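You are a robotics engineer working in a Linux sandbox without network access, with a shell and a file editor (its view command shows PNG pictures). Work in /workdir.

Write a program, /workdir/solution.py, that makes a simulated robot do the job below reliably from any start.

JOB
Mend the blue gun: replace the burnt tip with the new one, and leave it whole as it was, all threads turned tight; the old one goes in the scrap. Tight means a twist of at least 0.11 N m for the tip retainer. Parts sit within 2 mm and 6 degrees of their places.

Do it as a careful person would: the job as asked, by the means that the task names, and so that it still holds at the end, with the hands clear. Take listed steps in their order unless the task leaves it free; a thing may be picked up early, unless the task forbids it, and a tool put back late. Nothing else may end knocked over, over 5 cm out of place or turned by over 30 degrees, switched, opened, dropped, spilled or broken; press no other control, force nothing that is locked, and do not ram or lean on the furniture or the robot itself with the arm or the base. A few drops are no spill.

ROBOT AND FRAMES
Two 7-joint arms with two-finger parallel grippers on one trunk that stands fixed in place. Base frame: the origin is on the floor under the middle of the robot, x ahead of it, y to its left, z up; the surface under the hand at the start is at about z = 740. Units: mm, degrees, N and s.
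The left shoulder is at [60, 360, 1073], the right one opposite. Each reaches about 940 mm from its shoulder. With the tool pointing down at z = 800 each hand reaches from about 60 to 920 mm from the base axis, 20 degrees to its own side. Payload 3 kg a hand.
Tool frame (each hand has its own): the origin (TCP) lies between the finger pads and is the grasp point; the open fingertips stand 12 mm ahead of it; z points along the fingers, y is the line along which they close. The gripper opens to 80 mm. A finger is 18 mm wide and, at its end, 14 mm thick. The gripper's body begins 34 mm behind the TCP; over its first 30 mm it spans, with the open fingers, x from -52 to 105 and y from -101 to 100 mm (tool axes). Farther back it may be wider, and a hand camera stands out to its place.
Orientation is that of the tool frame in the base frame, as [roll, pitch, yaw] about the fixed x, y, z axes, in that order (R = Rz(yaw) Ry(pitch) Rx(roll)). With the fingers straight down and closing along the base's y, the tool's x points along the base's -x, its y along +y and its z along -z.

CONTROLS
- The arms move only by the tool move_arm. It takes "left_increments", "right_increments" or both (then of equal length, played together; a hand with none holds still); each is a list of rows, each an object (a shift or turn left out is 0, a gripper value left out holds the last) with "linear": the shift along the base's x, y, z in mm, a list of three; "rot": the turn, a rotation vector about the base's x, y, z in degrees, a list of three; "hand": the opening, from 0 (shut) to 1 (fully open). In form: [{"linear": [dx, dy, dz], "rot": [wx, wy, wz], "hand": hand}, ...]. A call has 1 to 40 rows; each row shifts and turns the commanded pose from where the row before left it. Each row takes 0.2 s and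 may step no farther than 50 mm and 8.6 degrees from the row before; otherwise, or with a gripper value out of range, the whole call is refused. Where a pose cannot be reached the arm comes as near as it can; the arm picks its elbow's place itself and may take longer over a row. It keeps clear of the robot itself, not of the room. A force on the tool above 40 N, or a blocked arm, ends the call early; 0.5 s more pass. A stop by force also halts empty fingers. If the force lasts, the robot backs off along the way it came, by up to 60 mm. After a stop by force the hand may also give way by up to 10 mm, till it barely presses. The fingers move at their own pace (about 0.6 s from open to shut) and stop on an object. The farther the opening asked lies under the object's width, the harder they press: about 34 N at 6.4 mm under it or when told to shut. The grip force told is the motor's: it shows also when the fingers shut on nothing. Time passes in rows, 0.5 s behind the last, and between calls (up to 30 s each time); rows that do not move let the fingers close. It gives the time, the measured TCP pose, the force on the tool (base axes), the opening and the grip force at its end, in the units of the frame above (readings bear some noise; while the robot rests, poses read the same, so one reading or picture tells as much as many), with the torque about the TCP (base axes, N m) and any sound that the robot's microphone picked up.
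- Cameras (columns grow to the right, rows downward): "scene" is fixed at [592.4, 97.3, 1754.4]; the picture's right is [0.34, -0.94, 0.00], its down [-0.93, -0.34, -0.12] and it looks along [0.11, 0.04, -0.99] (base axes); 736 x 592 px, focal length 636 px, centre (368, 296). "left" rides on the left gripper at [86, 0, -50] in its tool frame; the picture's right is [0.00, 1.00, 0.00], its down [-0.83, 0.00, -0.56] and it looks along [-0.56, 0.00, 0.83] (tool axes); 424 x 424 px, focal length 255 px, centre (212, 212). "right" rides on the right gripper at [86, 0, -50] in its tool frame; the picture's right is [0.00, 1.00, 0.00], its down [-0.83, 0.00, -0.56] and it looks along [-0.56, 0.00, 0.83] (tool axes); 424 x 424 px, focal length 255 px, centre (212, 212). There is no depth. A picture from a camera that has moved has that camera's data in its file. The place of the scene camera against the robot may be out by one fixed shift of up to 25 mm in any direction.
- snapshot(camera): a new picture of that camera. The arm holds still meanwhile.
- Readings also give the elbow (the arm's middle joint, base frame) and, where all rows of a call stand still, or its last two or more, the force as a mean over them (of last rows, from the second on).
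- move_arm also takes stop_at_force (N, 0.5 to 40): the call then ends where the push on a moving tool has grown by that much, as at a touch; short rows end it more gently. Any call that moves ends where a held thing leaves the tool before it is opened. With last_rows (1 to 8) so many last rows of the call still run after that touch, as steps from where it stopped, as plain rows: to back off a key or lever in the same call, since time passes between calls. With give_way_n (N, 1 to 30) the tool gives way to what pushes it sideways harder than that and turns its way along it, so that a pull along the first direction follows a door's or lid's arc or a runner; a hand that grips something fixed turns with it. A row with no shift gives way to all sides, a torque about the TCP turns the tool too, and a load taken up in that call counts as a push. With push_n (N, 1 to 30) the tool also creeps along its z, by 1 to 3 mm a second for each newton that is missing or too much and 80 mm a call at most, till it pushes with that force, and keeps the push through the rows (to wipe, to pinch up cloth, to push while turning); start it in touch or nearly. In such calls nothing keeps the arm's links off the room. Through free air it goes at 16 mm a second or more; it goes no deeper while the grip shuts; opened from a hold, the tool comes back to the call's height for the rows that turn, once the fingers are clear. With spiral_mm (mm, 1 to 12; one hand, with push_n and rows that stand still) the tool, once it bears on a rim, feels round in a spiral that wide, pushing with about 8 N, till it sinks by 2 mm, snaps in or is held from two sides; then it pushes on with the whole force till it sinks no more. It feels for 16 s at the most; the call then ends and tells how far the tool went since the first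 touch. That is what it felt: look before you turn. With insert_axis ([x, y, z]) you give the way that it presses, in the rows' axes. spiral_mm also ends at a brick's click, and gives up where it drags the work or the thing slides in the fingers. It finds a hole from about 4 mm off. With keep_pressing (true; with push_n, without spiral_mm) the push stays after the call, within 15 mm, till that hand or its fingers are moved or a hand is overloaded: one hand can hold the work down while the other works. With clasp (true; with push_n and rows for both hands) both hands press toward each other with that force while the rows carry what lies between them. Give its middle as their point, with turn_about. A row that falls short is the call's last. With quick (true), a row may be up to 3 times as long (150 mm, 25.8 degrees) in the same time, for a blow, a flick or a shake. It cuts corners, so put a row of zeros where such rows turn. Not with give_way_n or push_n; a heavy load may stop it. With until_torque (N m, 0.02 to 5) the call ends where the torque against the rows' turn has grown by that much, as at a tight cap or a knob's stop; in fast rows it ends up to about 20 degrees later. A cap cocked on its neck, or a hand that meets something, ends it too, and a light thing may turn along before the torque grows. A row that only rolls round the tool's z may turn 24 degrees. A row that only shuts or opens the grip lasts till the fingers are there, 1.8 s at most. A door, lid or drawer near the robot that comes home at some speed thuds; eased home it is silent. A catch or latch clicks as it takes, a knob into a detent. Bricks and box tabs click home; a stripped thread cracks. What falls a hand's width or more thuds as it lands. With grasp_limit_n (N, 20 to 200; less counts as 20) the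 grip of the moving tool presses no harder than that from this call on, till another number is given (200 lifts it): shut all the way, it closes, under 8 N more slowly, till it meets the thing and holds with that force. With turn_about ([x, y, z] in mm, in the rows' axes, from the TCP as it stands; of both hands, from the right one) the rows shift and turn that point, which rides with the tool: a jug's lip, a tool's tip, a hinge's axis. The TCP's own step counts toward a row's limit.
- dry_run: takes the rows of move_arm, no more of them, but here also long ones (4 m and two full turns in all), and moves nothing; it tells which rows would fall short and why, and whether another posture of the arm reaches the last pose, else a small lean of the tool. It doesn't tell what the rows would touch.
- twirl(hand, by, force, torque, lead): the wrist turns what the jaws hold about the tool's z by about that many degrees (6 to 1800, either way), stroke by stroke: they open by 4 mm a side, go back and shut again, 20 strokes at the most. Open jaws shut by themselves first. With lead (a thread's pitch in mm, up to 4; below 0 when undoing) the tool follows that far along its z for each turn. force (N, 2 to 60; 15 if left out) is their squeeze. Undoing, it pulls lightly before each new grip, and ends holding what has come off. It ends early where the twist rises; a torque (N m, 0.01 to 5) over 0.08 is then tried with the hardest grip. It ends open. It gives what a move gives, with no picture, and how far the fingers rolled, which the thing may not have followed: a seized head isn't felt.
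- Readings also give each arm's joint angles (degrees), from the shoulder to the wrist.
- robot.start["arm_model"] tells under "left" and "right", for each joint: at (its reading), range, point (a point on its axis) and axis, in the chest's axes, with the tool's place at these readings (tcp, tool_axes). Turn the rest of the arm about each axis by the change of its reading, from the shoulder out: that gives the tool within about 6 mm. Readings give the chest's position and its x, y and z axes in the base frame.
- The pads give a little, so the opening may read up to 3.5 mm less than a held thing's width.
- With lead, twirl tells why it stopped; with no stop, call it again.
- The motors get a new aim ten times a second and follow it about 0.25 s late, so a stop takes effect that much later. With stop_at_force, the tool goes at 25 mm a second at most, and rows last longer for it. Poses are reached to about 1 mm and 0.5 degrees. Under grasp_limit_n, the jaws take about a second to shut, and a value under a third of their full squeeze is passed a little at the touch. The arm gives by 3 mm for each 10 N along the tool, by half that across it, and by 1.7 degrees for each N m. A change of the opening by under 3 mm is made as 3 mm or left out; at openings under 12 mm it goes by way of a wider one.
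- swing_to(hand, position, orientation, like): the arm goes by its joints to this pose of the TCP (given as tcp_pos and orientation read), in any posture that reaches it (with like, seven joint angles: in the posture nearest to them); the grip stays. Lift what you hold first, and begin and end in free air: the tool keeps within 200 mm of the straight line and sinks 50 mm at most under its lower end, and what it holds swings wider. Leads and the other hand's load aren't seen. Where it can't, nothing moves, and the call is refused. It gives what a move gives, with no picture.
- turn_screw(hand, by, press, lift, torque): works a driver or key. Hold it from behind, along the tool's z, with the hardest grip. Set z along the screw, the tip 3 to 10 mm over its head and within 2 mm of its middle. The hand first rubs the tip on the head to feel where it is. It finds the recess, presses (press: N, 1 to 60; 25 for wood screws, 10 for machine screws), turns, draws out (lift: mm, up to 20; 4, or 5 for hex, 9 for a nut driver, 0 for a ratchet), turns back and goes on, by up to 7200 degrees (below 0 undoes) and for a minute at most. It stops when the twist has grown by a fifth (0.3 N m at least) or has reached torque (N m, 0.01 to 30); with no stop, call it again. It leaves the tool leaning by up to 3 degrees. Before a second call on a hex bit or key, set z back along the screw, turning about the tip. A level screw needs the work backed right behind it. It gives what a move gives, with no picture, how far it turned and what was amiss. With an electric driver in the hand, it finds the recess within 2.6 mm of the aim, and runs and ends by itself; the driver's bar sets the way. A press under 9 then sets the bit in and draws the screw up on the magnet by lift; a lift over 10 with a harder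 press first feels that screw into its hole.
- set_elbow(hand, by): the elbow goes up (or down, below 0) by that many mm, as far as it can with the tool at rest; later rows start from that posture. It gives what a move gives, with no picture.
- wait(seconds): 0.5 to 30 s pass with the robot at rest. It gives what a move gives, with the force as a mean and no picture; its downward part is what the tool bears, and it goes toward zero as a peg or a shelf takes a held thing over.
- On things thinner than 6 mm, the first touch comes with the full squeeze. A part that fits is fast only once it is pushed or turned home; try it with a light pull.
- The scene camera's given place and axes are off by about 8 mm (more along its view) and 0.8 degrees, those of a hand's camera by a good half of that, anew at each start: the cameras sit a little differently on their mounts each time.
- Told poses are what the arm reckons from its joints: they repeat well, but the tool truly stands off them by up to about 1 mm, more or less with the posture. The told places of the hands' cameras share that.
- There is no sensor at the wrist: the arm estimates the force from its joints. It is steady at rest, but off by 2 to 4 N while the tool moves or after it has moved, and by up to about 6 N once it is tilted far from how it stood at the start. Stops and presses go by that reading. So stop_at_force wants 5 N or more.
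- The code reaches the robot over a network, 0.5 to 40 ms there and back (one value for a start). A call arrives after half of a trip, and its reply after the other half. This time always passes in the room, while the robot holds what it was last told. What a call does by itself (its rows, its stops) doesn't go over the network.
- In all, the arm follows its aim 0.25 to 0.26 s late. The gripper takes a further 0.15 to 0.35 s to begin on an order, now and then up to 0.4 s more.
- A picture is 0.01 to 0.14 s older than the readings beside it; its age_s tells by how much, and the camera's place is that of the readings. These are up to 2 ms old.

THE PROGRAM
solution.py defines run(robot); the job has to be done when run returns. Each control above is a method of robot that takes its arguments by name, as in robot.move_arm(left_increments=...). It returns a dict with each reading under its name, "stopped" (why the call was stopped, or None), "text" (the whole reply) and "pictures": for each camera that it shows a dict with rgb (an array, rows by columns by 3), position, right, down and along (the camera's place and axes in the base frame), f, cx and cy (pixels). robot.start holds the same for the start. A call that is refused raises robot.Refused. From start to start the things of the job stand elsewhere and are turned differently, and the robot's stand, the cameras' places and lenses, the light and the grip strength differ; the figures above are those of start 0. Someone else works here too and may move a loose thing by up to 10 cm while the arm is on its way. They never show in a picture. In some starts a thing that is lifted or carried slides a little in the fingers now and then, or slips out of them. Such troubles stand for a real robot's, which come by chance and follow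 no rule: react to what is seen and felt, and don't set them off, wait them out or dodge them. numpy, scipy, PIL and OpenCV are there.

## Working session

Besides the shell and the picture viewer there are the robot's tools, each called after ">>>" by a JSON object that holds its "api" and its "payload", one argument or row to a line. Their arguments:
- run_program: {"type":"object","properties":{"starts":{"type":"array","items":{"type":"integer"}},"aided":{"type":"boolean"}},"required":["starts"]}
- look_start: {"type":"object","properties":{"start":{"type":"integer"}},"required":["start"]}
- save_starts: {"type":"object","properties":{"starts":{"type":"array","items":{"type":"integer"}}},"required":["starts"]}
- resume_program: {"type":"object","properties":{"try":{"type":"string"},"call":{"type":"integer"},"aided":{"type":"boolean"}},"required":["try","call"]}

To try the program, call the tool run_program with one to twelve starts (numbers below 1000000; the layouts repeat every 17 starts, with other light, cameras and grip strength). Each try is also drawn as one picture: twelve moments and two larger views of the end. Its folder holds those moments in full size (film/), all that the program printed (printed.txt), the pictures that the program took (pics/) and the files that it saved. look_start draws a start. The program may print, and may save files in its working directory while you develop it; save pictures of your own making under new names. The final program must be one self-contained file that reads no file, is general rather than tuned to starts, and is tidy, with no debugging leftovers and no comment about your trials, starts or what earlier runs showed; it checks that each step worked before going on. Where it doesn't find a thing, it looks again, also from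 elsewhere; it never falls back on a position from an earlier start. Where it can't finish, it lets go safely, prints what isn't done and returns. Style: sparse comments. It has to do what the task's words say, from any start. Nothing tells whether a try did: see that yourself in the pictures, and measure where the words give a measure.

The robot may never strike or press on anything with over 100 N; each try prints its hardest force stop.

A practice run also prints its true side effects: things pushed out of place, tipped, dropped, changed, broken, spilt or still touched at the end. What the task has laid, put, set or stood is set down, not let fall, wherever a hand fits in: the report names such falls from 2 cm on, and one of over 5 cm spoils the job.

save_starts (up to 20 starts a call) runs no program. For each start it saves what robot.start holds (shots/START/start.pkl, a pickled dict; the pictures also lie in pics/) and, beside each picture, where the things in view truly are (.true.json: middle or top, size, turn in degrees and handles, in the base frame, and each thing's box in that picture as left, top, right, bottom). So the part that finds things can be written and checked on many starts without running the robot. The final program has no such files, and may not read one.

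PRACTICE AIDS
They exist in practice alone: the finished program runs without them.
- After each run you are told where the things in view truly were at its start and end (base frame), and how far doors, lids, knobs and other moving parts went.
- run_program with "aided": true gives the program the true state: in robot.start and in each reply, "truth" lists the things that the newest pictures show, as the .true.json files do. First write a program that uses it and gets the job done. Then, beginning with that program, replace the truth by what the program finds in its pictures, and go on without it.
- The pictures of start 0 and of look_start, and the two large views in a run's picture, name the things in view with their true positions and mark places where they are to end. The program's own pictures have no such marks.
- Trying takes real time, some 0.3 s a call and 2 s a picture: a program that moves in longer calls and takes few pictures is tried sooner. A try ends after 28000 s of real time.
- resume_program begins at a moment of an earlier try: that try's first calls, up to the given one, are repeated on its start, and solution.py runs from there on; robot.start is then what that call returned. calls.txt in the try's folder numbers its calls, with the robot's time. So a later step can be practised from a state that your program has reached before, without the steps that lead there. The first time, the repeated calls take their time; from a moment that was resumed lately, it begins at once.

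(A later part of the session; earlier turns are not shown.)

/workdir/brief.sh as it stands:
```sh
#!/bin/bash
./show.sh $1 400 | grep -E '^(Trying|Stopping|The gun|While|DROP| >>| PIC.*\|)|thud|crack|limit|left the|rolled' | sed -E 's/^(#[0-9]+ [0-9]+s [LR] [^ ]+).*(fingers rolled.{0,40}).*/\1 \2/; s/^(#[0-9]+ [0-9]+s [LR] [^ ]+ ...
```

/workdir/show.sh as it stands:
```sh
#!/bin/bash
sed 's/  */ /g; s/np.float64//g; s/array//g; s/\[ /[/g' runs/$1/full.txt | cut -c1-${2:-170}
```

```bash
cd /workdir; ./brief.sh 017_start3 170; ./brief.sh 017_start4 170 | head -60; ./brief.sh 017_start8 170; ./brief.sh 017_start9 170
```

```text
 PIC 2 survey | new tip (640, 70, 761) tilt 0 yaw -18 | gas nozzle (730, -10, 856) tilt 0 yaw -90 | scrap (833, -112, 744) tilt None yaw -102 | tip holder (652, -111, 747
 PIC 3 survey | burnt tip (730, -10, 869) tilt 0 yaw -90
 >> find new tip at [641.3 69.7 761.5] err [1.3 -0.3 0.5] true tilt 0
 >> survey [731.6 -11.4 818. ] 91 tray [833.7 -112.6 77.1] tip [641.3 69.7 740. ] right
 >> measure_gun [730.69, -10.13, 818.0] -0.39
 >> plan_park p[726.7 -186.1 786. ] yaw 0 lean 0 axis [0. 0. 1.]
 PIC 6 park/check_hold | gas nozzle (726, -186, 948) tilt 0 yaw -90
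 >> check_hold base [0. -0. 46.] pitch 0 sure True nozzle at [726.4 -186.6 947.1] err [0.4 -0.6 -0.9] true tilt 0
#32 121s R take_off/unscrew fingers rolled: -950.0 strokes: 6
#33 138s R take_off/unscrew fingers rolled: -180.0 strokes: 2 stopped: it has come
 >> plan_park p[634.6 -14.2 754.4] yaw 30 lean 0 axis [0. 0. 1.]
#38 149s R set_aside/park p[714. -33.2 938.4] w50.8 heard: thud
 PIC 7 set_aside/park | gas nozzle (726, -186, 778) tilt 0 yaw -90
DROP retainer at [677.1 -12.6 938.4]
Trying again: the retainer was dropped for practice.
#40 151s R seen_on_gun/gun_views p[731. -9.1 935.2] w79.6 heard: thud, thud
 >> seen_on_gun retainer False -107.0
 >> find retainer at [745.4 -388.3 749.2] err None true tilt None
#82 213s R discard/scrap p[784.5 -58.8 957.7] w38.8 heard: thud
 PIC 19 discard/scrap | burnt tip (771, -79, 746) tilt 94 yaw -38
DROP burnt tip at [786.6 -64.3 957.4]
Trying again: the burnt tip was dropped for practice.
 >> seen_in_tray False
 >> find burnt tip at [773. -77.9 761.5] err [2. 1.1 15.5] true tilt 94
 >> locate axis [-0.68, -0.73, -0.06] burnt tip at [771.1 -79.2 745.7] err [0.1 -0.2 -0.3] true tilt 94
 >> grasp right burnt tip p[777.5 -72.3 752.3] yaw -15 pitch 0 open 80 square False
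#114 257s R discard/scrap p[788.3 -27.1 938.7] w41.6 heard: thud
DROP burnt tip at [798. -83.7 938.8]
Trying again: the burnt tip was dropped for practice.
 PIC 30 trace/seen_in_tray | burnt tip (676, -17, 746) tilt 94 yaw -4
 >> seen_in_tray False
 >> find burnt tip at [677.1 -17. 761.5] err [1.1 -0. 15.5] true tilt 94
 >> locate axis [-0.12, -0.99, -0.06] burnt tip at [676.7 -16.8 745.7] err [0.7 0.2 -0.3] true tilt 94
 >> grasp right burnt tip p[674.2 -31.2 754.2] yaw 33 pitch -15 open 80 square False
 PIC 36 scrap/check_hold | burnt tip (846, -112, 918) tilt 98 yaw 84
 >> check_hold base [-20.8 16.4 13.3] pitch 80 sure False burnt tip at [830.7 -113.6 915.9] err [-15.3 -1.6 -2.1] true tilt 98
 PIC 37 scrap/seen_in_tray | burnt tip (849, -110, 750) tilt 94 yaw -42 | scrap (835, -113, 744) tilt None yaw -102
 >> seen_in_tray True
 >> locate axis [0.0, 0.0, 1.0] new tip at [640.3 70. 761.5] err [0.3 -0. 0.5] true tilt 0
 >> grasp right new tip p[640.3 70. 768. ] yaw 0 pitch 0 open 25 square True
 PIC 41 set_on/check_hold | new tip (730, -40, 902) tilt 0 yaw -18
 >> check_hold base [-0. -0. 28.] pitch 0 sure True new tip at [730.5 -40.5 902. ] err [0.5 -0.5 0. ] true tilt 0
 PIC 42 seen_on_gun/gun_views | new tip (730, -10, 869) tilt 0 yaw -18
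 >> seen_on_gun new tip True -0.5
Trying again: the retainer is not where it was.
Trying again: the retainer is not seen where it was.
 >> find retainer at [744.9 -382.3 749.2] err None true tilt None
Trying again: the retainer is not where it was.
Trying again: the retainer is not where it was.
Trying again: the retainer is not where it was.
Trying again: the retainer is not seen where it was.
 >> find retainer at [744.9 -390.6 749.2] err None true tilt None
Trying again: the retainer is not seen where it was.
Stopping: the retainer was not found. Not done: find the retainer, screw the retainer tight, click the nozzle on.
 PIC 2 survey | new tip (715, 11, 761) tilt 0 yaw -28 | gas nozzle (730, 90, 856) tilt 0 yaw -90 | burnt tip (730, 90, 869) tilt 0 yaw -90 | scrap (823, 11, 744) tilt Non
 >> find new tip at [716.7 10.5 761.5] err [1.7 -0.5 0.5] true tilt 0
 >> survey [730.8 92.8 818. ] 90 tray [823.9 9.8 80.3] tip [716.7 10.5 740. ] left
 >> measure_gun [729.93, 89.61, 818.0] -0.67
 >> plan_park p[638. 141.6 786. ] yaw 0 lean 0 axis [0. 0. 1.]
 PIC 6 park/check_hold | tip retainer (730, 90, 856) tilt 0 yaw -90 | gas nozzle (638, 141, 947) tilt 0 yaw -90
 >> check_hold base [0.1 -0. 46. ] pitch 0 sure True nozzle at [637.8 141.6 947.9] err [-0.2 0.6 0.9] true tilt 0
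#32 115s L take_off/unscrew fingers rolled: -810.0 strokes: 6
#33 146s L take_off/unscrew fingers rolled: -360.0 strokes: 3 stopped: it has come
 >> plan_park p[658.1 -46.4 754.6] yaw 0 lean 0 axis [0. 0. 1.]
 PIC 7 park/check_hold | tip retainer (658, -46, 919) tilt 0 yaw -105 | gas nozzle (637, 141, 778) tilt 0 yaw -90
 >> check_hold base [0.1 -0. 14.6] pitch 0 sure True retainer at [658.4 -46.3 918.9] err [0.4 -0.3 -0.1] true tilt 0
#51 180s L discard/scrap p[817.3 42.2 957.7] w38.9 left hand out of reach, approached as far as the arm can: row 2 (row 2: the arm is stretched; short by 5.0 mm and 0.0 d
 PIC 8 discard/scrap | burnt tip (820, 23, 753) tilt 77 yaw -106
DROP burnt tip at [800.7 23.9 957.3]
Trying again: the burnt tip was dropped for practice.
 PIC 9 trace/seen_in_tray | tip retainer (658, -46, 749) tilt 0 yaw -105 | burnt tip (825, 21, 750) tilt 94 yaw -109
 >> seen_in_tray True
 >> locate axis [0.0, 0.0, 1.0] new tip at [715.6 10.5 761.5] err [0.6 -0.5 0.5] true tilt 0
 >> grasp left new tip p[715.6 10.5 768. ] yaw 45 pitch 0 open 25 square True
#72 208s L seat_tip/set_on p[722.8 38.2 951.9] w40.0 heard: thud
 PIC 13 seat_tip/set_on | new tip (731, 24, 746) tilt 94 yaw 28
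DROP new tip at [720.9 53.2 951.8]
Trying again: the new tip was dropped for practice.
 >> find new tip at [733.2 25.2 761.5] err [2.2 1.2 15.5] true tilt 94
 >> locate axis [0.36, -0.93, -0.06] new tip at [732.3 23.7 745.7] err [1.3 -0.3 -0.3] true tilt 94
 >> grasp left new tip p[729.6 28.5 754.2] yaw 61 pitch -15 open 41 square False
 >> plan_park p[677.3 383.7 754.5] yaw -30 lean 10 axis [-0.9 -0.3 -0.1]
#93 239s L seat_tip/park p[713. 273.3 938.8] w41.6 heard: thud, thud
 PIC 18 seat_tip/park | new tip (560, 261, 746) tilt 94 yaw 88
DROP new tip at [702. 216.1 938.5]
Trying again: the new tip was dropped for practice.
 >> find new tip at [562. 260.7 761.5] err [2. -0.3 15.5] true tilt 94
 >> locate axis [-1.0, 0.08, -0.06] new tip at [561. 260.2 745.7] err [1. -0.8 -0.3] true tilt 94
 >> grasp left new tip p[558.5 260.4 752.4] yaw -4 pitch 0 open 25 square True
 >> plan_park p[659.8 325.6 753.2] yaw 0 lean 3 axis [-1. 0. -0.1]
#113 267s L seat_tip/park p[672.7 279.9 937.1] w38.7 heard: thud
 PIC 23 seat_tip/park | new tip (670, 309, 746) tilt 94 yaw -28
DROP new tip at [659.8 325.6 937.2]
Trying again: the new tip was dropped for practice.
 PIC 24 find/lookouts | new tip (669, 309, 746) tilt 94 yaw -28
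 >> find new tip at [670.4 310.6 761.5] err [1.4 1.6 15.5] true tilt 94
 >> locate axis [-0.4, -0.92, -0.06] new tip at [670. 308.2 745.7] err [1. -0.8 -0.3] true tilt 94
 >> grasp left new tip p[666.3 305.1 755.4] yaw -164 pitch 45 open 41 square False
 >> plan_park p[671.8 412.8 756.6] yaw 60 lean 40 axis [-0.3 0.9 -0.1]
 PIC 28 park/check_hold | new tip (669, 410, 915) tilt 88 yaw 150
 >> check_hold base [1.3 -8.8 15.8] pitch -50 sure False new tip at [666.1 418.9 913.9] err [-2.9 8.9 -1.1] true tilt 88
 >> plan_park p[636.7 325.3 757.9] yaw -180 lean 40 axis [-0.6 -0.8 -0.1]
 PIC 29 park/check_hold | new tip (641, 324, 916) tilt 88 yaw -90
 >> check_hold base [1.3 -8.8 15.8] pitch -50 sure False new tip at [634.4 316.6 915.1] err [-6.6 -7.4 -0.9] true tilt 88
 >> plan_park p[747.2 403.4 757.9] yaw 60 lean 40 axis [-0.3 0.9 -0.1]
 PIC 30 park/check_hold | new tip (744, 400, 917) tilt 88 yaw 150
 >> check_hold base [1.3 -8.8 15.8] pitch -50 sure False new tip at [741.3 408.7 915.6] err [-2.7 8.7 -1.4] true tilt 88
 >> plan_park p[644.7 341.3 757.9] yaw -180 lean 40 axis [-0.6 -0.8 -0.1]
 PIC 31 park/check_hold | new tip (648, 341, 917) tilt 88 yaw -89
 >> check_hold base [1.3 -8.8 15.8] pitch -50 sure False new tip at [641.4 334. 915.8] err [-6.6 -7. -1.2] true tilt 88
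 PIC 32 pick_up/locate | new tip (650, 335, 746) tilt 94 yaw -91
 >> locate axis [-0.99, 0.09, -0.06] new tip at [650.4 334.8 745.7] err [0.4 -0.2 -0.3] true tilt 94
 >> grasp left new tip p[645.1 335.3 755.6] yaw -185 pitch 45 open 25 square True
Trying again: the left arm falls short.
 PIC 2 survey | new tip (788, -58, 761) tilt 0 yaw -114 | gas nozzle (730, 90, 856) tilt 0 yaw -90 | scrap (885, 124, 744) tilt None yaw -108 | tip holder (708, -8, 747) 
 PIC 3 survey | burnt tip (730, 90, 869) tilt 0 yaw -90
 >> find new tip at [804.7 -73.1 761.5] err [16.7 -15.1 0.5] true tilt 0
 >> survey [732.5 90.4 818. ] 91 tray [885.5 124.1 72.9] tip [804.7 -73.1 740. ] left
 >> measure_gun [730.39, 88.93, 818.0] -0.73
 >> plan_park p[638.4 124.9 785.9] yaw 0 lean 0 axis [0. 0. 1.]
 PIC 6 park/check_hold | tip retainer (730, 90, 856) tilt 0 yaw -90 | gas nozzle (637, 126, 947) tilt 0 yaw -90
 >> check_hold base [0. 0. 45.9] pitch 0 sure True nozzle at [638.1 125.1 947.3] err [1.1 -0.9 0.3] true tilt 0
#32 126s L take_off/unscrew fingers rolled: -990.0 strokes: 7
#33 142s L take_off/unscrew fingers rolled: -180.0 strokes: 2 stopped: it has come
 >> plan_park p[654.4 296.9 754.5] yaw 0 lean 0 axis [0. 0. 1.]
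 PIC 7 park/check_hold | tip retainer (655, 297, 919) tilt 0 yaw -90 | gas nozzle (638, 125, 778) tilt 0 yaw -90
 >> check_hold base [0. 0. 14.5] pitch 0 sure True retainer at [654.4 296.5 918.6] err [-0.6 -0.5 -0.4] true tilt 0
#51 178s L discard/scrap p[804.5 113.7 957.6] w39.1 heard: thud
 PIC 8 discard/scrap | burnt tip (808, 142, 746) tilt 94 yaw -109 | scrap (886, 124, 744) tilt None yaw -107
DROP burnt tip at [749.2 93.7 957.4]
Trying again: the burnt tip was dropped for practice.
 PIC 9 trace/seen_in_tray | burnt tip (807, 144, 746) tilt 94 yaw -78
 PIC 11 trace/seen_in_tray | tip retainer (655, 298, 749) tilt 0 yaw -90
 >> seen_in_tray False
 >> find burnt tip at [809.5 143.5 761.5] err [2.5 -0.5 15.5] true tilt 94
 >> locate axis [0.94, 0.32, -0.06] burnt tip at [808.1 143.2 745.7] err [1.1 -0.8 -0.3] true tilt 94
 >> grasp left burnt tip p[807. 142.9 752.7] yaw -161 pitch 0 open 25 square True
 PIC 16 scrap/check_hold | burnt tip (888, 115, 921) tilt 65 yaw -62
 >> check_hold base [-23.6 0. 7.5] pitch 93 sure True burnt tip at [887.8 114.4 918.5] err [-0.2 -0.6 -2.5] true tilt 65
 PIC 17 scrap/seen_in_tray | burnt tip (886, 118, 750) tilt 94 yaw -103
 >> seen_in_tray True
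 >> locate axis [0.0, 0.0, 1.0] new tip at [787.3 -57.9 761.5] err [-0.7 0.1 0.5] true tilt 0
 >> grasp left new tip p[786.5 -57.2 767.9] yaw -45 pitch -15 open 25 square True
#109 268s L seat_tip/set_on p[813.7 -18.7 951.7] w40.0 heard: thud
 PIC 21 seat_tip/set_on | new tip (809, 28, 746) tilt 94 yaw -74
DROP new tip at [774. -10.3 951.8]
Trying again: the new tip was dropped for practice.
 PIC 22 find/lookouts | new tip (804, 32, 746) tilt 94 yaw -44
 >> find new tip at [806.9 31.8 761.5] err [2.9 -0.2 15.5] true tilt 94
 >> locate axis [0.67, 0.74, -0.06] new tip at [805.5 31. 745.7] err [1.5 -1. -0.3] true tilt 94
 >> grasp left new tip p[804.5 31.3 754.2] yaw -195 pitch 15 open 80 square False
 >> plan_park p[628.6 -51.1 754.8] yaw 0 lean 22 axis [-0.5 -0.9 -0.1]
#131 309s L seat_tip/park p[672.5 -43.1 941.3] w38.8 heard: thud
 PIC 26 seat_tip/park | new tip (772, -74, 746) tilt 94 yaw -72
DROP new tip at [669.1 -32.1 941. ]
Trying again: the new tip was dropped for practice.
 >> find new tip at [775.3 -74.1 761.5] err [3.3 -0.1 15.5] true tilt 94
 >> locate axis [-1.0, -0.06, -0.06] new tip at [772.1 -74.4 745.7] err [0.1 -0.4 -0.3] true tilt 94
 >> grasp left new tip p[775.3 -74.2 756.3] yaw -177 pitch 45 open 25 square True
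 >> plan_park p[692.3 397.6 757. ] yaw 120 lean 42 axis [-0.5 0.9 -0.1]
#154 349s L seat_tip/park p[701. 208.8 965.7] w41.9 heard: thud
 PIC 31 seat_tip/park | new tip (818, 337, 746) tilt 94 yaw -44
DROP new tip at [720.8 235.3 964.4]
Trying again: the new tip was dropped for practice.
 >> find new tip at [822.8 339.3 761.5] err [4.8 2.3 15.5] true tilt 94
 >> locate axis [-0.69, -0.72, -0.06] new tip at [819.1 336.1 745.7] err [1.1 -0.9 -0.3] true tilt 94
 >> grasp left new tip p[817.4 334.3 752.2] yaw -84 pitch 0 open 41 square False
 >> plan_park p[626.8 -51.9 753.2] yaw -60 lean 5 axis [-0.3 -0.9 -0.1]
 PIC 36 park/check_hold | new tip (627, -53, 915) tilt 89 yaw 27
 >> check_hold base [15.3 16.4 5.3] pitch -95 sure False new tip at [626. -50. 914.4] err [-1. 3. -0.6] true tilt 89
 PIC 37 pick_up/locate | new tip (631, -53, 746) tilt 94 yaw 23
 >> locate axis [0.41, -0.91, -0.06] new tip at [631.7 -54.3 745.7] err [0.7 -1.3 -0.3] true tilt 94
 >> grasp left new tip p[632.7 -56.6 752.4] yaw -66 pitch 0 open 25 square True
 >> plan_park p[625.3 -52.9 753.4] yaw -120 lean 3 axis [-0.5 -0.9 -0.1]
#196 420s L seat_tip/park p[625.4 -52.8 922.6] w0.0 heard: thud stopped in row 8 (left hand): the held thing left the tool; the commanded pose is now the measured one
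 PIC 40 seat_tip/park | new tip (606, -107, 748) tilt 90 yaw -22
Trying again: the new tip slipped out of the fingers.
 PIC 41 find/lookouts | new tip (606, -107, 746) tilt 94 yaw -22
 >> find new tip at [607.1 -107.6 761.5] err [1.1 -0.6 15.5] true tilt 94
 >> locate axis [-0.41, -0.91, -0.06] new tip at [606.3 -108.5 745.7] err [0.3 -1.5 -0.3] true tilt 94
 >> grasp left new tip p[604.2 -113.3 755.6] yaw -114 pitch 45 open 25 square True
 PIC 45 set_on/check_hold | new tip (732, 120, 902) tilt 1 yaw 83
 >> check_hold base [12.8 0. 25. ] pitch -48 sure True new tip at [731.9 119.4 902.8] err [-0.1 -0.6 0.8] true tilt 1
 PIC 46 seen_on_gun/gun_views | new tip (730, 90, 869) tilt 0 yaw 83
 >> seen_on_gun new tip True -0.5
 >> locate axis [0.0, 0.0, 1.0] retainer at [655.5 297.3 749.2] err [0.5 -0.7 0.2] true tilt 0
 >> grasp left retainer p[655.5 297.3 754.5] yaw 0 pitch 0 open 37 square True
 PIC 51 set_on/check_hold | tip retainer (730, 119, 925) tilt 0 yaw -90
 >> check_hold base [-0. -0. 14.5] pitch 0 sure True retainer at [730.3 118.9 924.6] err [0.3 -0.1 -0.4] true tilt 0
 PIC 52 seen_on_gun/gun_views | tip retainer (730, 90, 859) tilt 0 yaw -90
 >> seen_on_gun retainer True 3.0
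#269 599s L screw_on fingers rolled: 1066.0 strokes: 8 stopped: the twist a
#270 611s L screw_on fingers rolled: 1.0 strokes: 2 stopped: the twist at t
 PIC 54 seen_on_gun/gun_views | tip retainer (730, 90, 856) tilt 0 yaw -90
 >> seen_on_gun retainer True 0.0
 >> locate axis [0.0, 0.0, 1.0] nozzle at [638.2 124.5 778. ] err [0.2 -0.5 0. ] true tilt 0
 >> grasp left nozzle p[638.2 124.5 786. ] yaw 0 pitch 0 open 41 square True
 PIC 59 set_on/check_hold | gas nozzle (731, 119, 954) tilt 0 yaw -90
 >> check_hold base [-0.1 0. 45.9] pitch 0 sure True nozzle at [730.9 119.1 954.2] err [-0.1 0.1 0.2] true tilt 0
 PIC 60 seen_on_gun/gun_views | gas nozzle (730, 90, 866) tilt 0 yaw -90
 >> seen_on_gun nozzle True 10.0
 PIC 62 seen_on_gun/gun_views | gas nozzle (730, 90, 856) tilt 0 yaw -90
 >> seen_on_gun nozzle True 0.0
The gun is mended.
 PIC 2 survey | new tip (652, -39, 761) tilt 0 yaw -21 | tip retainer (730, -10, 856) tilt 0 yaw -90 | gas nozzle (730, -10, 856) tilt 0 yaw -90 | burnt tip (730, -10, 86
 >> find new tip at [653.6 -38.8 761.5] err [1.6 0.2 0.5] true tilt 0
 >> survey [730.5 -8. 818. ] 90 tray [889.7 -142. 73.9] tip [653.6 -38.8 740. ] right
 >> measure_gun [730.66, -9.91, 818.0] -0.07
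 >> plan_park p[770.7 -134. 786. ] yaw -30 lean 0 axis [0. 0. 1.]
#22 34s R set_aside/park p[765.4 -87.8 970.1] w62.0 heard: thud, thud
 PIC 6 set_aside/park | gas nozzle (786, -162, 756) tilt 90 yaw -159
DROP nozzle at [770.7 -134. 970. ]
Trying again: the nozzle was dropped for practice.
 >> find nozzle at [787.5 -161.8 778. ] err [1.5 0.2 22. ] true tilt 90
#32 109s R take_off/unscrew fingers rolled: -950.0 strokes: 6
#33 126s R take_off/unscrew fingers rolled: -180.0 strokes: 2 stopped: it has come
 >> plan_park p[642.7 -117.9 754.4] yaw 30 lean 0 axis [0. 0. 1.]
 PIC 8 park/check_hold | tip retainer (641, -118, 919) tilt 1 yaw 120
 >> check_hold base [0.1 0. 14.4] pitch 0 sure True retainer at [640.9 -118.3 918.3] err [-0.1 -0.3 -0.7] true tilt 1
 PIC 9 scrap/check_hold | tip retainer (646, -126, 749) tilt 0 yaw 120 | burnt tip (884, -144, 930) tilt 20 yaw -119
 >> check_hold base [-0.1 -0. 33. ] pitch 0 sure True burnt tip at [884.5 -143.7 931.2] err [0.5 0.3 1.2] true tilt 20
 PIC 10 scrap/seen_in_tray | burnt tip (881, -125, 750) tilt 94 yaw -95 | scrap (885, -142, 744) tilt None yaw -105
 >> seen_in_tray True
 >> locate axis [0.0, 0.0, 1.0] new tip at [653.3 -39.2 761.5] err [1.3 -0.2 0.5] true tilt 0
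 >> grasp right new tip p[653.3 -39.2 768. ] yaw -15 pitch 0 open 25 square True
 PIC 15 set_on/check_hold | new tip (730, -40, 903) tilt 0 yaw -6
 >> check_hold base [0. -0. 27.8] pitch 0 sure True new tip at [731.1 -40.1 902.3] err [1.1 -0.1 -0.7] true tilt 0
 PIC 16 seen_on_gun/gun_views | new tip (730, -10, 869) tilt 0 yaw -6
 >> seen_on_gun new tip True 0.0
 >> locate axis [0.0, 0.0, 1.0] retainer at [646.9 -126.3 749.2] err [0.9 -0.3 0.2] true tilt 0
 >> grasp right retainer p[646.9 -126.3 754.5] yaw 90 pitch 0 open 37 square True
 PIC 21 set_on/check_hold | tip retainer (729, -40, 926) tilt 1 yaw 30
 >> check_hold base [-0. 0. 14.6] pitch 0 sure True retainer at [729.7 -39.8 925. ] err [0.7 0.2 -1. ] true tilt 1
 PIC 22 seen_on_gun/gun_views | tip retainer (730, -10, 859) tilt 0 yaw 29
 >> seen_on_gun retainer True 2.5
#126 339s R screw_on fingers rolled: 980.0 strokes: 6
#127 363s R screw_on fingers rolled: 86.0 strokes: 3 stopped: the twist at 
#128 375s R screw_on fingers rolled: 0.0 strokes: 2 stopped: the twist at t
 PIC 24 seen_on_gun/gun_views | tip retainer (730, -10, 856) tilt 0 yaw 29
 >> seen_on_gun retainer True -0.5
 >> locate axis [0.35, -0.93, 0.0] nozzle at [787.1 -160.8 756. ] err [1.1 1.2 0. ] true tilt 90
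 >> grasp right nozzle p[783.8 -152.2 759.5] yaw -69 pitch 30 open 41 square True
 PIC 29 set_on/check_hold | gas nozzle (744, -37, 955) tilt 0 yaw -18
 >> check_hold base [23.3 0. 17.2] pitch -60 sure True nozzle at [745.1 -36.6 954.3] err [1.1 0.4 -0.7] true tilt 0
 PIC 30 set_on/check_hold | gas nozzle (743, -37, 955) tilt 0 yaw -18
 >> check_hold base [20.6 0. 17.9] pitch -60 sure True nozzle at [746.2 -35.5 956.8] err [3.2 1.5 1.8] true tilt 0
 PIC 31 set_on/check_hold | gas nozzle (742, -38, 953) tilt 1 yaw -18
 >> check_hold base [20.6 0. 17.9] pitch -60 sure True nozzle at [744.8 -36.7 954.6] err [2.8 1.3 1.6] true tilt 1
Trying again: the right arm falls short.
 PIC 32 set_on/check_hold | gas nozzle (731, -40, 953) tilt 0 yaw -38
 >> check_hold base [20.6 0. 17.9] pitch -60 sure True nozzle at [734.5 -39.3 954.9] err [3.5 0.7 1.9] true tilt 0
 >> check_hold base [20.6 0. 17.9] pitch -60 sure True nozzle at [734.8 -39.5 954.4] err [3.8 0.5 1.4] true tilt 0
 PIC 34 seen_on_gun/gun_views | gas nozzle (730, -10, 862) tilt 1 yaw -38
 >> seen_on_gun nozzle True 2.0
 PIC 36 seen_on_gun/gun_views | gas nozzle (730, -10, 856) tilt 0 yaw -38
 >> seen_on_gun nozzle True -0.5
The gun is mended.
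```

```bash
cd /workdir; ./show.sh 017_start9 250 | sed -n '/grasp right nozzle/,$p' | head -120 | cut -c1-240
```

```text
 >> grasp right nozzle p[783.8 -152.2 759.5] yaw -69 pitch 30 open 41 square True
#144 394s R pick_up/close_on n11 p[783.1 -151.4 929.7] y-69 l[28.1 10.4] f[-2. -0. -2.] w40.9 J69
#145 400s R pick_up/close_on n26 stop_a=12 p[783. -152.2 799.3] y-69 l[28.1 10.4] f[-2. 0. 0.] w40.9 J64
#146 401s R pick_up/close_on n1 stop_a=12 p[783. -152.3 799.6] y-69 l[28.1 10.4] f[-2. 0. 0.] w40.9 J64
 PIC 28 pick_up/close_on
#148 403s R close_on/lower_round n9 stop_a=9 p[783.4 -152.2 758.7] y-69 l[28.1 10.5] f[-2. -1. 0.] w40.9 J63
#149 405s R pick_up/close_on n4 p[783.4 -152.2 758.4] y-69 l[28.2 10.9] f[-1. 0. 1.] w31.0 J63
#150 406s R pick_up/close_on n4 stop_a=14 p[783.5 -151.6 770.8] y-69 l[28.2 10.9] f[-1. 2. 0.] w31.0 J64
#151 409s R set_on/gun_pose n9 p[783.1 -152.4 984.7] y-69 l[28.1 10.9] f[-1. -0. -4.] w31.0 J72
 dry 28 True
#153 412s R click_on/set_on n16 p[741.3 -38.2 985.8] y27 l[27.6 -53. ] f[-3. -1. 1.] w31.0 J-28
#154 415s R click_on/set_on n9 stop_a=12 p[742.2 -38.1 945.1] y27 l[27.5 -53. ] f[-3. -2. -1.] w31.0 J-28
 PIC 29 set_on/check_hold | gas nozzle (744, -37, 955) tilt 0 yaw -18
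 >> check_hold base [23.3 0. 17.2] pitch -60 sure True nozzle at [745.1 -36.6 954.3] err [1.1 0.4 -0.7] true tilt 0
#156 417s R click_on/set_on n7 stop_a=12 p[727.9 -11.3 935.8] y27 l[27.5 -53. ] f[-2. -1. 1.] w31.0 J-32
#157 418s R click_on/set_on n3 stop_a=12 p[728. -11.6 924.3] y27 l[27.5 -53. ] f[-1. -1. -0.] w31.0 J-28
#158 422s R click_on/set_on n20 stop_a=8 p[729.3 -11.2 891.9] y27 l[27.6 -52.8] f[-1. -2. 0.] w31.0 J-2 right hand out of reach, approached as far as the arm can: row 14 (row 14: joint 6 at its end (1 is at the shoulder); short by 3.0
#159 426s R click_on/set_on n28 stop_a=6 p[729.8 -9.8 872.7] y28 l[26.8 -51.9] f[-4. -1. 1.] w31.0 J0 STOP
#160 427s R click_on/set_on n1 p[730.2 -10. 873.2] y28 l[26.9 -51.7] f[-6. -1. 0.] w31.0 J0
#161 430s R click_on/set_on n15 p[727.7 -11. 945.9] y27 l[27.8 -53.4] f[-0. 0. 0.] w31.0 J0
#162 431s R click_on/set_on n2 p[727.8 -11.1 985.9] y28 l[27.8 -53.3] f[-4. -2. 0.] w31.0 J-0
#163 432s R click_on/set_on n1 p[741.8 -38.4 986.5] y27 l[27.7 -53.5] f[-1. -3. -0.] w31.0 J2
#164 435s R click_on/set_on n9 stop_a=12 p[741.6 -37.9 945.5] y28 l[27.8 -53.4] f[-2. -3. 1.] w31.0 J1
 PIC 30 set_on/check_hold | gas nozzle (743, -37, 955) tilt 0 yaw -18
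 >> check_hold base [20.6 0. 17.9] pitch -60 sure True nozzle at [746.2 -35.5 956.8] err [3.2 1.5 1.8] true tilt 0
#166 437s R click_on/set_on n7 stop_a=12 p[725.6 -11.6 934.1] y28 l[27.8 -53.4] f[-2. -0. 1.] w31.0 J2
#167 438s R click_on/set_on n3 stop_a=12 p[727.8 -12.6 923. ] y28 l[27.8 -53.4] f[-2. -1. 2.] w31.0 J2
#168 441s R click_on/set_on n20 stop_a=8 p[729.2 -12.1 901.7] y27 l[27.6 -52.9] f[-2. -2. 0.] w31.0 J-2 right hand out of reach, approached as far as the arm can: row 9 (row 9: joint 6 at its end (1 is at the shoulder); short by 3.0 m
#169 442s R click_on/set_on n36 stop_a=6 p[729.8 -10.9 896.1] y27 l[27.6 -52.9] f[-2. 0. 1.] w31.0 J-4 right hand out of reach, approached as far as the arm can: row 6 (row 6: joint 6 at its end (1 is at the shoulder); short by 4.0 m
#170 443s R click_on/set_on n1 p[727.9 -12.6 899.8] y27 l[27.7 -52.9] f[-3. -2. 0.] w31.0 J-4
#171 444s R click_on/set_on n1 stop_a=12 p[724.5 -12.1 901.1] y27 l[27.3 -52.3] f[-1. -2. 1.] w31.0 J-4
#172 445s R click_on/set_on n1 stop_a=12 p[724.7 -12.2 900.8] y27 l[27.3 -52.3] f[-1. -2. 1.] w31.0 J-4 right hand out of reach, approached as far as the arm can: row 1 (row 1: joint 6 at its end (1 is at the shoulder); short by 4.0 m
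#173 445s R click_on/set_on n1 stop_a=12 p[724.9 -12.3 900.4] y27 l[27.3 -52.3] f[-1. -2. 1.] w31.0 J-4
#174 446s R click_on/set_on n12 stop_a=8 p[725. -12.1 895.4] y27 l[27.3 -52.3] f[-2. -1. 1.] w31.0 J-1 right hand out of reach, approached as far as the arm can: row 3 (row 3: joint 6 at its end (1 is at the shoulder); short by 3.0 m
#175 448s R click_on/set_on n32 stop_a=6 p[725.1 -12.1 894.3] y28 l[27.4 -52.6] f[-3. -2. 2.] w31.0 J-1 STOP
#176 449s R click_on/set_on n1 p[725.2 -12.2 897.1] y27 l[27.4 -52.2] f[-3. -2. 0.] w31.0 J-1
#177 449s R click_on/set_on n1 stop_a=12 p[726.1 -11.5 897.4] y28 l[27.4 -52.6] f[-2. -0. 0.] w31.0 J-1
#178 450s R click_on/set_on n1 stop_a=12 p[726.1 -11.6 897.3] y28 l[27.4 -52.6] f[-2. 0. 0.] w31.0 J-1
#179 451s R click_on/set_on n11 stop_a=8 p[726.5 -10.4 894.5] y27 l[27.4 -52.6] f[-0. -0. 1.] w31.0 J-1 STOP
#180 452s R click_on/set_on n1 p[726.7 -10.5 896.9] y27 l[27.4 -52.5] f[-2. -1. 1.] w31.0 J-1
#181 453s R click_on/set_on n1 stop_a=12 p[725.6 -13.8 897.8] y27 l[27.4 -52.5] f[-2. -0. -0.] w31.0 J-1
#182 454s R click_on/set_on n11 stop_a=8 p[725.9 -13.6 894.5] y27 l[27.2 -52.5] f[-1. -1. 2.] w31.0 J-1 right hand out of reach, approached as far as the arm can: row 4 (row 4: joint 6 at its end (1 is at the shoulder); short by 4.0 m STOP
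#183 455s R click_on/set_on n1 p[726. -13.6 897. ] y28 l[27.2 -52.3] f[-1. -1. 0.] w31.0 J-1
#184 456s R click_on/set_on n1 stop_a=12 p[725.2 -11.1 897. ] y28 l[27.2 -52.3] f[-2. -1. -1.] w31.0 J-1
#185 457s R click_on/set_on n11 stop_a=8 p[725.6 -11.3 894.3] y27 l[27.3 -52.7] f[-2. -2. 2.] w31.0 J-1 STOP
#186 458s R click_on/set_on n1 p[725.9 -11.3 897.2] y27 l[27.2 -52.3] f[-3. -2. 1.] w31.0 J-1
#187 458s R click_on/set_on n1 stop_a=12 p[727. -12.3 897.9] y27 l[27.3 -52.7] f[-4. -2. 1.] w31.0 J-1
#188 459s R click_on/set_on n1 stop_a=12 p[727. -12.2 897.7] y27 l[27.3 -52.7] f[-4. -2. 1.] w31.0 J-1
#189 460s R click_on/set_on n1 stop_a=12 p[727.1 -13.3 897.3] y28 l[27.4 -52.7] f[-4. -1. -0.] w31.0 J-1
#190 461s R click_on/set_on n11 stop_a=8 p[727.5 -11.7 891.6] y28 l[26.9 -52.3] f[-2. -1. -2.] w31.0 J-1 right hand out of reach, approached as far as the arm can: row 3 (row 3: joint 6 at its end (1 is at the shoulder); short by 4.0 m
#191 462s R click_on/set_on n29 stop_a=6 p[727.8 -12. 889. ] y28 l[26.9 -52.3] f[-2. -1. 0.] w31.0 J-5 right hand out of reach, approached as far as the arm can: row 4 (row 4: joint 6 at its end (1 is at the shoulder); short by 4.0 m
#192 463s R click_on/set_on n1 p[728. -12.1 890.3] y28 l[26.9 -52.3] f[-2. -1. 0.] w31.0 J-2
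#193 466s R click_on/set_on n11 p[727.1 -13.5 943.4] y28 l[28.3 -53.1] f[-2. -1. -0.] w31.0 J-2
#194 467s R click_on/set_on n2 p[726.5 -13.1 985.5] y28 l[28.2 -53.1] f[-2. -1. -0.] w31.0 J-2
#195 468s R click_on/set_on n1 p[739.3 -38.4 985.7] y28 l[28.3 -53.1] f[-3. -1. 0.] w31.0 J-0
#196 470s R click_on/set_on n9 stop_a=12 p[740.2 -39.1 943.3] y28 l[28.3 -53.1] f[-3. -3. -0.] w31.0 J-1
 PIC 31 set_on/check_hold | gas nozzle (742, -38, 953) tilt 1 yaw -18
 >> check_hold base [20.6 0. 17.9] pitch -60 sure True nozzle at [744.8 -36.7 954.6] err [2.8 1.3 1.6] true tilt 1
#198 472s R click_on/set_on n7 stop_a=12 p[726. -12.6 934.3] y28 l[28.3 -53.1] f[-3. -2. 0.] w31.0 J-2
#199 474s R click_on/set_on n3 stop_a=12 p[729.1 -12.2 922.7] y28 l[28.3 -53.1] f[-3. -2. 1.] w31.0 J-2
#200 475s R click_on/set_on n20 stop_a=8 p[729.7 -12.1 905.5] y28 l[28.3 -53.1] f[-2. -1. 0.] w31.0 J-2 right hand out of reach, approached as far as the arm can: row 7 (row 7: joint 6 at its end (1 is at the shoulder); short by 3.0 m
#201 479s R click_on/set_on n38 stop_a=6 p[730.4 -11.3 893. ] y28 l[27.8 -52.5] f[-3. -0. 0.] w31.0 J-3 STOP
#202 480s R click_on/set_on n1 p[730.5 -12.6 896.5] y28 l[27.8 -52.6] f[-2. -1. 0.] w31.0 J-3
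#203 480s R click_on/set_on n2 stop_a=12 p[726.8 -12. 897. ] y28 l[27.9 -52. ] f[-3. -1. -0.] w31.0 J-2 right hand out of reach, approached as far as the arm can: row 2 (row 2: joint 6 at its end (1 is at the shoulder); short by 3.0 m
#204 481s R click_on/set_on n1 stop_a=12 p[726.9 -11.8 896.8] y28 l[27.8 -52.1] f[-3. -1. -0.] w31.0 J-2 right hand out of reach, approached as far as the arm can: row 1 (row 1: joint 6 at its end (1 is at the shoulder); short by 4.0 m
#205 482s R click_on/set_on n1 stop_a=12 p[726.1 -11.6 896.6] y28 l[27.8 -52.1] f[-3. -1. 0.] w31.0 J2 right hand out of reach, approached as far as the arm can: row 1 (row 1: joint 6 at its end (1 is at the shoulder); short by 4.0 m
#206 483s R click_on/set_on n1 stop_a=12 p[722.9 -11.7 897.3] y28 l[27.9 -52. ] f[-2. -1. -0.] w31.0 J2
#207 484s R click_on/set_on n11 stop_a=8 p[723. -11.7 897.5] y28 l[27.8 -52.1] f[-2. -1. -0.] w31.0 J2 right hand out of reach, approached as far as the arm can: row 1 (row 1: joint 6 at its end (1 is at the shoulder); short by 4.0 m
#208 486s R click_on/set_on n33 stop_a=6 p[724.3 -11.5 894.4] y28 l[27.4 -52.4] f[-1. 0. 2.] w31.0 J2 STOP
#209 486s R click_on/set_on n1 p[723.3 -12.5 896.9] y28 l[27.4 -52.2] f[-2. -2. -1.] w31.0 J2
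#210 487s R click_on/set_on n2 stop_a=12 p[728.4 -10.3 897.5] y28 l[27.5 -52.3] f[-3. -2. -0.] w31.0 J2
#211 489s R click_on/set_on n11 stop_a=8 p[729.8 -10.4 880.7] y27 l[27.3 -51.8] f[-3. -1. -0.] w31.0 J-3 right hand out of reach, approached as far as the arm can: row 7 (row 7: joint 6 at its end (1 is at the shoulder); short by 4.0 m
#212 491s R click_on/set_on n22 stop_a=6 p[729.9 -9.7 875.1] y27 l[27.3 -51.8] f[-4. -5. 0.] w31.0 J0 right hand out of reach, approached as far as the arm can: row 7 (row 7: joint 6 at its end (1 is at the shoulder); short by 4.0 m STOP
#213 492s R click_on/set_on n1 p[729.9 -9.7 875.1] y27 l[27.3 -51.8] f[-6. -6. -1.] w31.0 J0
#214 492s R click_on/set_on n2 stop_a=12 p[730.2 -10.1 875.8] y27 l[27.3 -51.7] f[-5. -4. -2.] w31.0 J0 right hand out of reach, approached as far as the arm can: row 1 (row 1: joint 6 at its end (1 is at the shoulder); short by 4.0 m
#215 493s R click_on/set_on n2 stop_a=12 p[730.2 -10.1 875.9] y27 l[27.3 -51.7] f[-6. -4. -2.] w31.0 J0 right hand out of reach, approached as far as the arm can: row 1 (row 1: joint 6 at its end (1 is at the shoulder); short by 4.0 m
#216 494s R click_on/set_on n2 stop_a=12 p[730.3 -10.4 877.7] y28 l[27.1 -52. ] f[-3. -3. -1.] w31.0 J-0 right hand out of reach, approached as far as the arm can: row 1 (row 1: joint 6 at its end (1 is at the shoulder); short by 4.0 m
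#217 495s R click_on/set_on n2 stop_a=12 p[730.3 -10.4 877.6] y28 l[27.1 -52. ] f[-3. -2. -1.] w31.0 J-0 right hand out of reach, approached as far as the arm can: row 1 (row 1: joint 6 at its end (1 is at the shoulder); short by 3.0 m
Trying again: the right arm falls short.
#218 496s R set_on/gun_pose n5 p[730. -10.6 984.8] y28 l[27.1 -52. ] f[-2. -2. 1.] w31.0 J-1
 dry 28 False
 dry 8 True
#221 498s R click_on/set_on n4 p[729.5 -40.4 985.9] y8 l[8. -59.6] f[-1. -1. 2.] w31.0 J-5
#222 500s R click_on/set_on n9 stop_a=12 p[729.3 -40. 943.6] y8 l[8. -59.6] f[-3. -2. 2.] w31.0 J-3
 PIC 32 set_on/check_hold | gas nozzle (731, -40, 953) tilt 0 yaw -38
 >> check_hold base [20.6 0. 17.9] pitch -60 sure True nozzle at [734.5 -39.3 954.9] err [3.5 0.7 1.9] true tilt 0
#224 502s R click_on/set_on n7 stop_a=12 p[724.8 -10.8 933.8] y8 l[8. -59.6] f[-2. -3. 2.] w31.0 J-3
#225 504s R click_on/set_on n3 stop_a=12 p[725.2 -10.6 922.8] y8 l[8. -59.5] f[-3. -1. 2.] w31.0 J-2
#226 507s R click_on/set_on n20 stop_a=8 p[725.3 -10.7 894. ] y8 l[8. -59.6] f[-3. -1. 4.] w31.0 J-1 STOP
#227 508s R click_on/set_on n1 p[725.4 -10.7 896.7] y8 l[8. -59.5] f[-3. -1. 2.] w31.0 J-1
#228 510s R click_on/set_on n10 p[725.6 -10.7 942.3] y8 l[8. -59.5] f[-2. -4. 1.] w31.0 J-4
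#229 511s R click_on/set_on n2 p[724.9 -10.9 985.7] y8 l[8. -59.5] f[-3. -3. 0.] w31.0 J-6
#230 512s R click_on/set_on n1 p[729.4 -39.4 985.2] y8 l[8.1 -59.5] f[-2. -1. 1.] w31.0 J-6
#231 514s R click_on/set_on n9 stop_a=12 p[729.6 -40.2 943.1] y8 l[8. -59.6] f[-2. -1. 1.] w31.0 J-3
 PIC 33 set_on/check_hold
 >> check_hold base [20.6 0. 17.9] pitch -60 sure True nozzle at [734.8 -39.5 954.4] err [3.8 0.5 1.4] true tilt 0
#233 516s R click_on/set_on n7 stop_a=12 p[725.3 -11.3 934.1] y8 l[8. -59.6] f[-2. -1. 1.] w31.0 J-4
#234 518s R click_on/set_on n3 stop_a=12 p[726.6 -10.3 922.4] y8 l[8. -59.5] f[-3. -3. 1.] w31.0 J-3
#235 522s R click_on/set_on n20 stop_a=8 p[727.5 -11.3 865. ] y8 l[8. -59.5] f[-2. -1. 1.] w31.0 J0
#236 525s R click_on/set_on n11 stop_a=6 p[727.8 -10.4 852.2] y7 l[8. -59.9] f[-3. -2. 1.] w31.0 J1 STOP
#237 526s R click_on/set_on n2 p[726.8 -10.4 852.1] y7 l[8. -59.4] f[-2. -3. 1.] w51.8 J1
#238 528s R seen_on_gun/gun_views n6 p[727.1 -10.7 985. ] y7 l[8. -59.3] f[-2. -1. 1.] w51.8 J-7
#239 532s R seen_on_gun/gun_views n13 p[731.3 -9.5 985.5] y80 l[0. 0.2] f[-1. 0. 2.] w80.0 J-62
#240 534s R seen_on_gun/gun_views n11 stop_a=12 p[731.4 -8.8 934.4] y80 l[0. 0.2] f[-2. -2. 2.] w80.0 J-63
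#241 535s R seen_on_gun/gun_views n1 p[731.4 -8.8 934.7] y80 l[0. 0.2] f[-2. -2. 2.] w80.0 J-63
 PIC 34 seen_on_gun/gun_views | gas nozzle (730, -10, 862) tilt 1 yaw -38
#243 538s R seen_on_gun/gun_views n11 p[730.7 -10.1 934.9] y-0 l[0.1 -0. ] f[-4. -1. 2.] w80.0 J13
#244 538s R seen_on_gun/gun_views n1 p[730.9 -10.4 934.9] y0 l[0.1 0. ] f[-3. -2. 2.] w80.0 J13
 PIC 35 seen_on_gun/gun_views
 >> seen_on_gun nozzle True 2.0
#246 540s R click_on/grip_on_gun n1 p[730.9 -10.2 919.5] y0 l[0.1 0. ] f[-3. -3. 2.] w51.8 J13
#247 541s R click_on/grip_on_gun n2 stop_a=12 p[731.2 -10.3 913.6] y0 l[0.1 0. ] f[-1. -2. 1.] w51.8 J13
#248 543s R grip_on_gun/lower_round n10 stop_a=9 p[731.2 -10.2 866. ] y0 l[0.1 0. ] f[-2. -2. 0.] w51.8 J12
#249 545s R click_on/grip_on_gun n4 p[731.1 -9.9 866.2] y0 l[0.2 0. ] f[-2. -2. 0.] w31.6 J12
#250 548s R click_on n12 push_n=30 p[731.4 -9.8 860.2] y0 l[0.1 -0.4] f[-7. -6. 29.] w31.6 J12 heard: snap
#251 550s R click_on n2 p[731.4 -10. 860.2] y0 l[0.1 -0.3] f[-0. -2. -0.] w51.8 J12
#252 551s R seen_on_gun/gun_views n3 p[730.9 -10.2 901.6] y0 l[0.1 -0.3] f[-1. -2. -0.] w51.8 J12
#253 554s R seen_on_gun/gun_views n11 p[730.9 -10.8 935.5] y80 l[0.2 -0.1] f[-3. -1. -1.] w79.7 J-62
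#254 555s R seen_on_gun/gun_views n1 p[730.7 -10.6 935.1] y80 l[0.2 -0.1] f[-3. -1. -1.] w79.7 J-62
 PIC 36 seen_on_gun/gun_views | gas nozzle (730, -10, 856) tilt 0 yaw -38
```

```bash
cd /workdir; ./show.sh 017_start4 330 | sed -n '/grasp left new tip p\[645.1/,$p' | head -40
```

```text
 >> grasp left new tip p[645.1 335.3 755.6] yaw -185 pitch 45 open 25 square True
#162 368s L pick_up/close_on n1 p[642.1 333. 944.8] y0 l[0.2 0.2] f[0. 1. -2.] w79.7 J-9
#163 374s L pick_up/close_on n26 p[644.4 336.1 945.3] y175 l[-4.2 -44.8] f[2. 0. -0.] w25.6 J-194
#164 377s L pick_up/close_on n33 stop_a=12 p[644.7 336.6 873.8] y-185 l[-4.2 -44.7] f[1. 1. 1.] w25.6 J-183 left hand out of reach, approached as far as the arm can: row 15 (row 15: joint 6 at its end (1 is at the shoulder); short by 4.0 
#165 378s L pick_up/close_on n19 stop_a=12 p[645.6 336.7 869.7] y-185 l[-4.2 -44.7] f[2. 1. 1.] w25.6 J-185 left hand out of reach, approached as far as the arm can: row 2 (row 2: joint 6 at its end (1 is at the shoulder); short by 6.0 mm
#166 379s L pick_up/close_on n18 stop_a=12 p[645.8 336.5 865. ] y-185 l[-3.9 -44. ] f[2. 1. 2.] w25.6 J-185 left hand out of reach, approached as far as the arm can: row 2 (row 2: joint 6 at its end (1 is at the shoulder); short by 6.0 mm
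#167 380s L pick_up/close_on n17 stop_a=12 p[647. 336.1 860.8] y-185 l[-3.9 -44. ] f[1. 0. 0.] w25.6 J-185 left hand out of reach, approached as far as the arm can: row 2 (row 2: joint 6 at its end (1 is at the shoulder); short by 6.0 mm
Trying again: the left arm falls short.
#168 381s L pick_up/locate n3 p[646.5 335.8 930.2] y-185 l[-4. -43.7] f[0. 1. -1.] w25.6 J-182
#169 385s L pick_up/locate n16 p[649.9 334.4 930. ] y-80 l[0.1 -0.2] f[2. 0. 0.] w79.9 J-83
#170 386s L pick_up/locate n1 p[649.8 334.4 930.2] y-80 l[0.1 -0.2] f[2. 0. 0.] w79.9 J-83
 PIC 34 pick_up/locate
#172 389s L pick_up/locate n11 p[649.8 334.3 930.2] y0 l[-0.1 0.2] f[1. 2. -1.] w79.9 J-7
#173 389s L pick_up/locate n1 p[649.9 334.4 930.2] y-0 l[-0.1 0.2] f[1. 2. -2.] w79.9 J-7
 PIC 35 pick_up/locate
 >> locate axis [-0.99, 0.09, -0.06] new tip at [650.4 334.7 745.7] err [0.4 -0.3 -0.3] true tilt 94
 dry -185 True
 >> grasp left new tip p[653.7 334.4 756.3] yaw -185 pitch 45 open 25 square True
#176 391s L pick_up/close_on n1 p[649.8 334.5 944.5] y-0 l[0. 0.2] f[-0. 1. -2.] w79.9 J-6
#177 396s L pick_up/close_on n26 p[652.7 334.4 944.5] y175 l[-4.1 -44.8] f[1. 1. 0.] w24.8 J-180
#178 400s L pick_up/close_on n33 stop_a=12 p[653.5 334.4 866.7] y-185 l[-4.1 -44.8] f[0. 0. 2.] w24.8 J-185 left hand out of reach, approached as far as the arm can: row 17 (row 17: joint 6 at its end (1 is at the shoulder); short by 5.0 
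#179 401s L pick_up/close_on n18 stop_a=12 p[653.6 334.3 862. ] y-185 l[-4.2 -44.3] f[2. -1. 2.] w24.8 J-185 left hand out of reach, approached as far as the arm can: row 2 (row 2: joint 6 at its end (1 is at the shoulder); short by 6.0 mm
#180 402s L pick_up/close_on n17 stop_a=12 p[653.5 334.4 858.7] y-185 l[-4.2 -44.3] f[1. -0. 2.] w24.8 J-185 left hand out of reach, approached as far as the arm can: row 2 (row 2: joint 6 at its end (1 is at the shoulder); short by 6.0 mm
#181 403s L pick_up/close_on n16 stop_a=12 p[654.1 334.6 854.3] y-185 l[-4.2 -43.9] f[0. -0. 1.] w24.8 J-185 left hand out of reach, approached as far as the arm can: row 2 (row 2: joint 6 at its end (1 is at the shoulder); short by 6.0 mm
Trying again: the left arm falls short.
#182 404s L pick_up/locate n4 p[654.2 334.3 930.2] y-185 l[-4.2 -43.8] f[1. 1. -2.] w24.8 J-181
#183 408s L pick_up/locate n16 p[651.2 334.5 929.8] y-80 l[-0.2 0.4] f[1. 1. -1.] w79.7 J-83
#184 409s L pick_up/locate n1 p[651.2 334.5 930. ] y-80 l[-0.1 0.3] f[1. 1. -0.] w79.7 J-83
 PIC 36 pick_up/locate
#186 412s L pick_up/locate n11 p[651.4 334.9 930.1] y0 l[-0.3 0.1] f[2. 1. 0.] w79.7 J-7
#187 412s L pick_up/locate n1 p[651.4 334.7 930.2] y-0 l[-0.3 0.1] f[1. 1. -0.] w79.7 J-7
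 PIC 37 pick_up/locate
 >> locate axis [-0.99, 0.08, -0.06] new tip at [650.5 334.8 745.7] err [0.5 -0.2 -0.3] true tilt 94
 dry -5 True
 >> grasp left new tip p[648. 335. 752.4] yaw -5 pitch 0 open 25 square True
#190 415s L pick_up/close_on n1 p[648.1 335.2 920.4] y-5 l[-0.3 0.1] f[1. 1. 1.] w25.6 J-12
#191 421s L pick_up/close_on n29 stop_a=12 p[648.5 335.3 778.1] y-5 l[-0.3 0.1] f[1. 1. 1.] w25.6 J-19
 PIC 38 pick_up/close_on
#193 423s L close_on/lower_round n6 stop_a=9 p[648.6 335.4 752.3] y-5 l[-0.3 0.1] f[1. 0. 2.] w25.6 J-20
#194 424s L pick_up/close_on n4 p[648.6 335.4 752.3] y-5 l[-0.3 0.1] f[1. 0. 2.] w8.6 J-20
```

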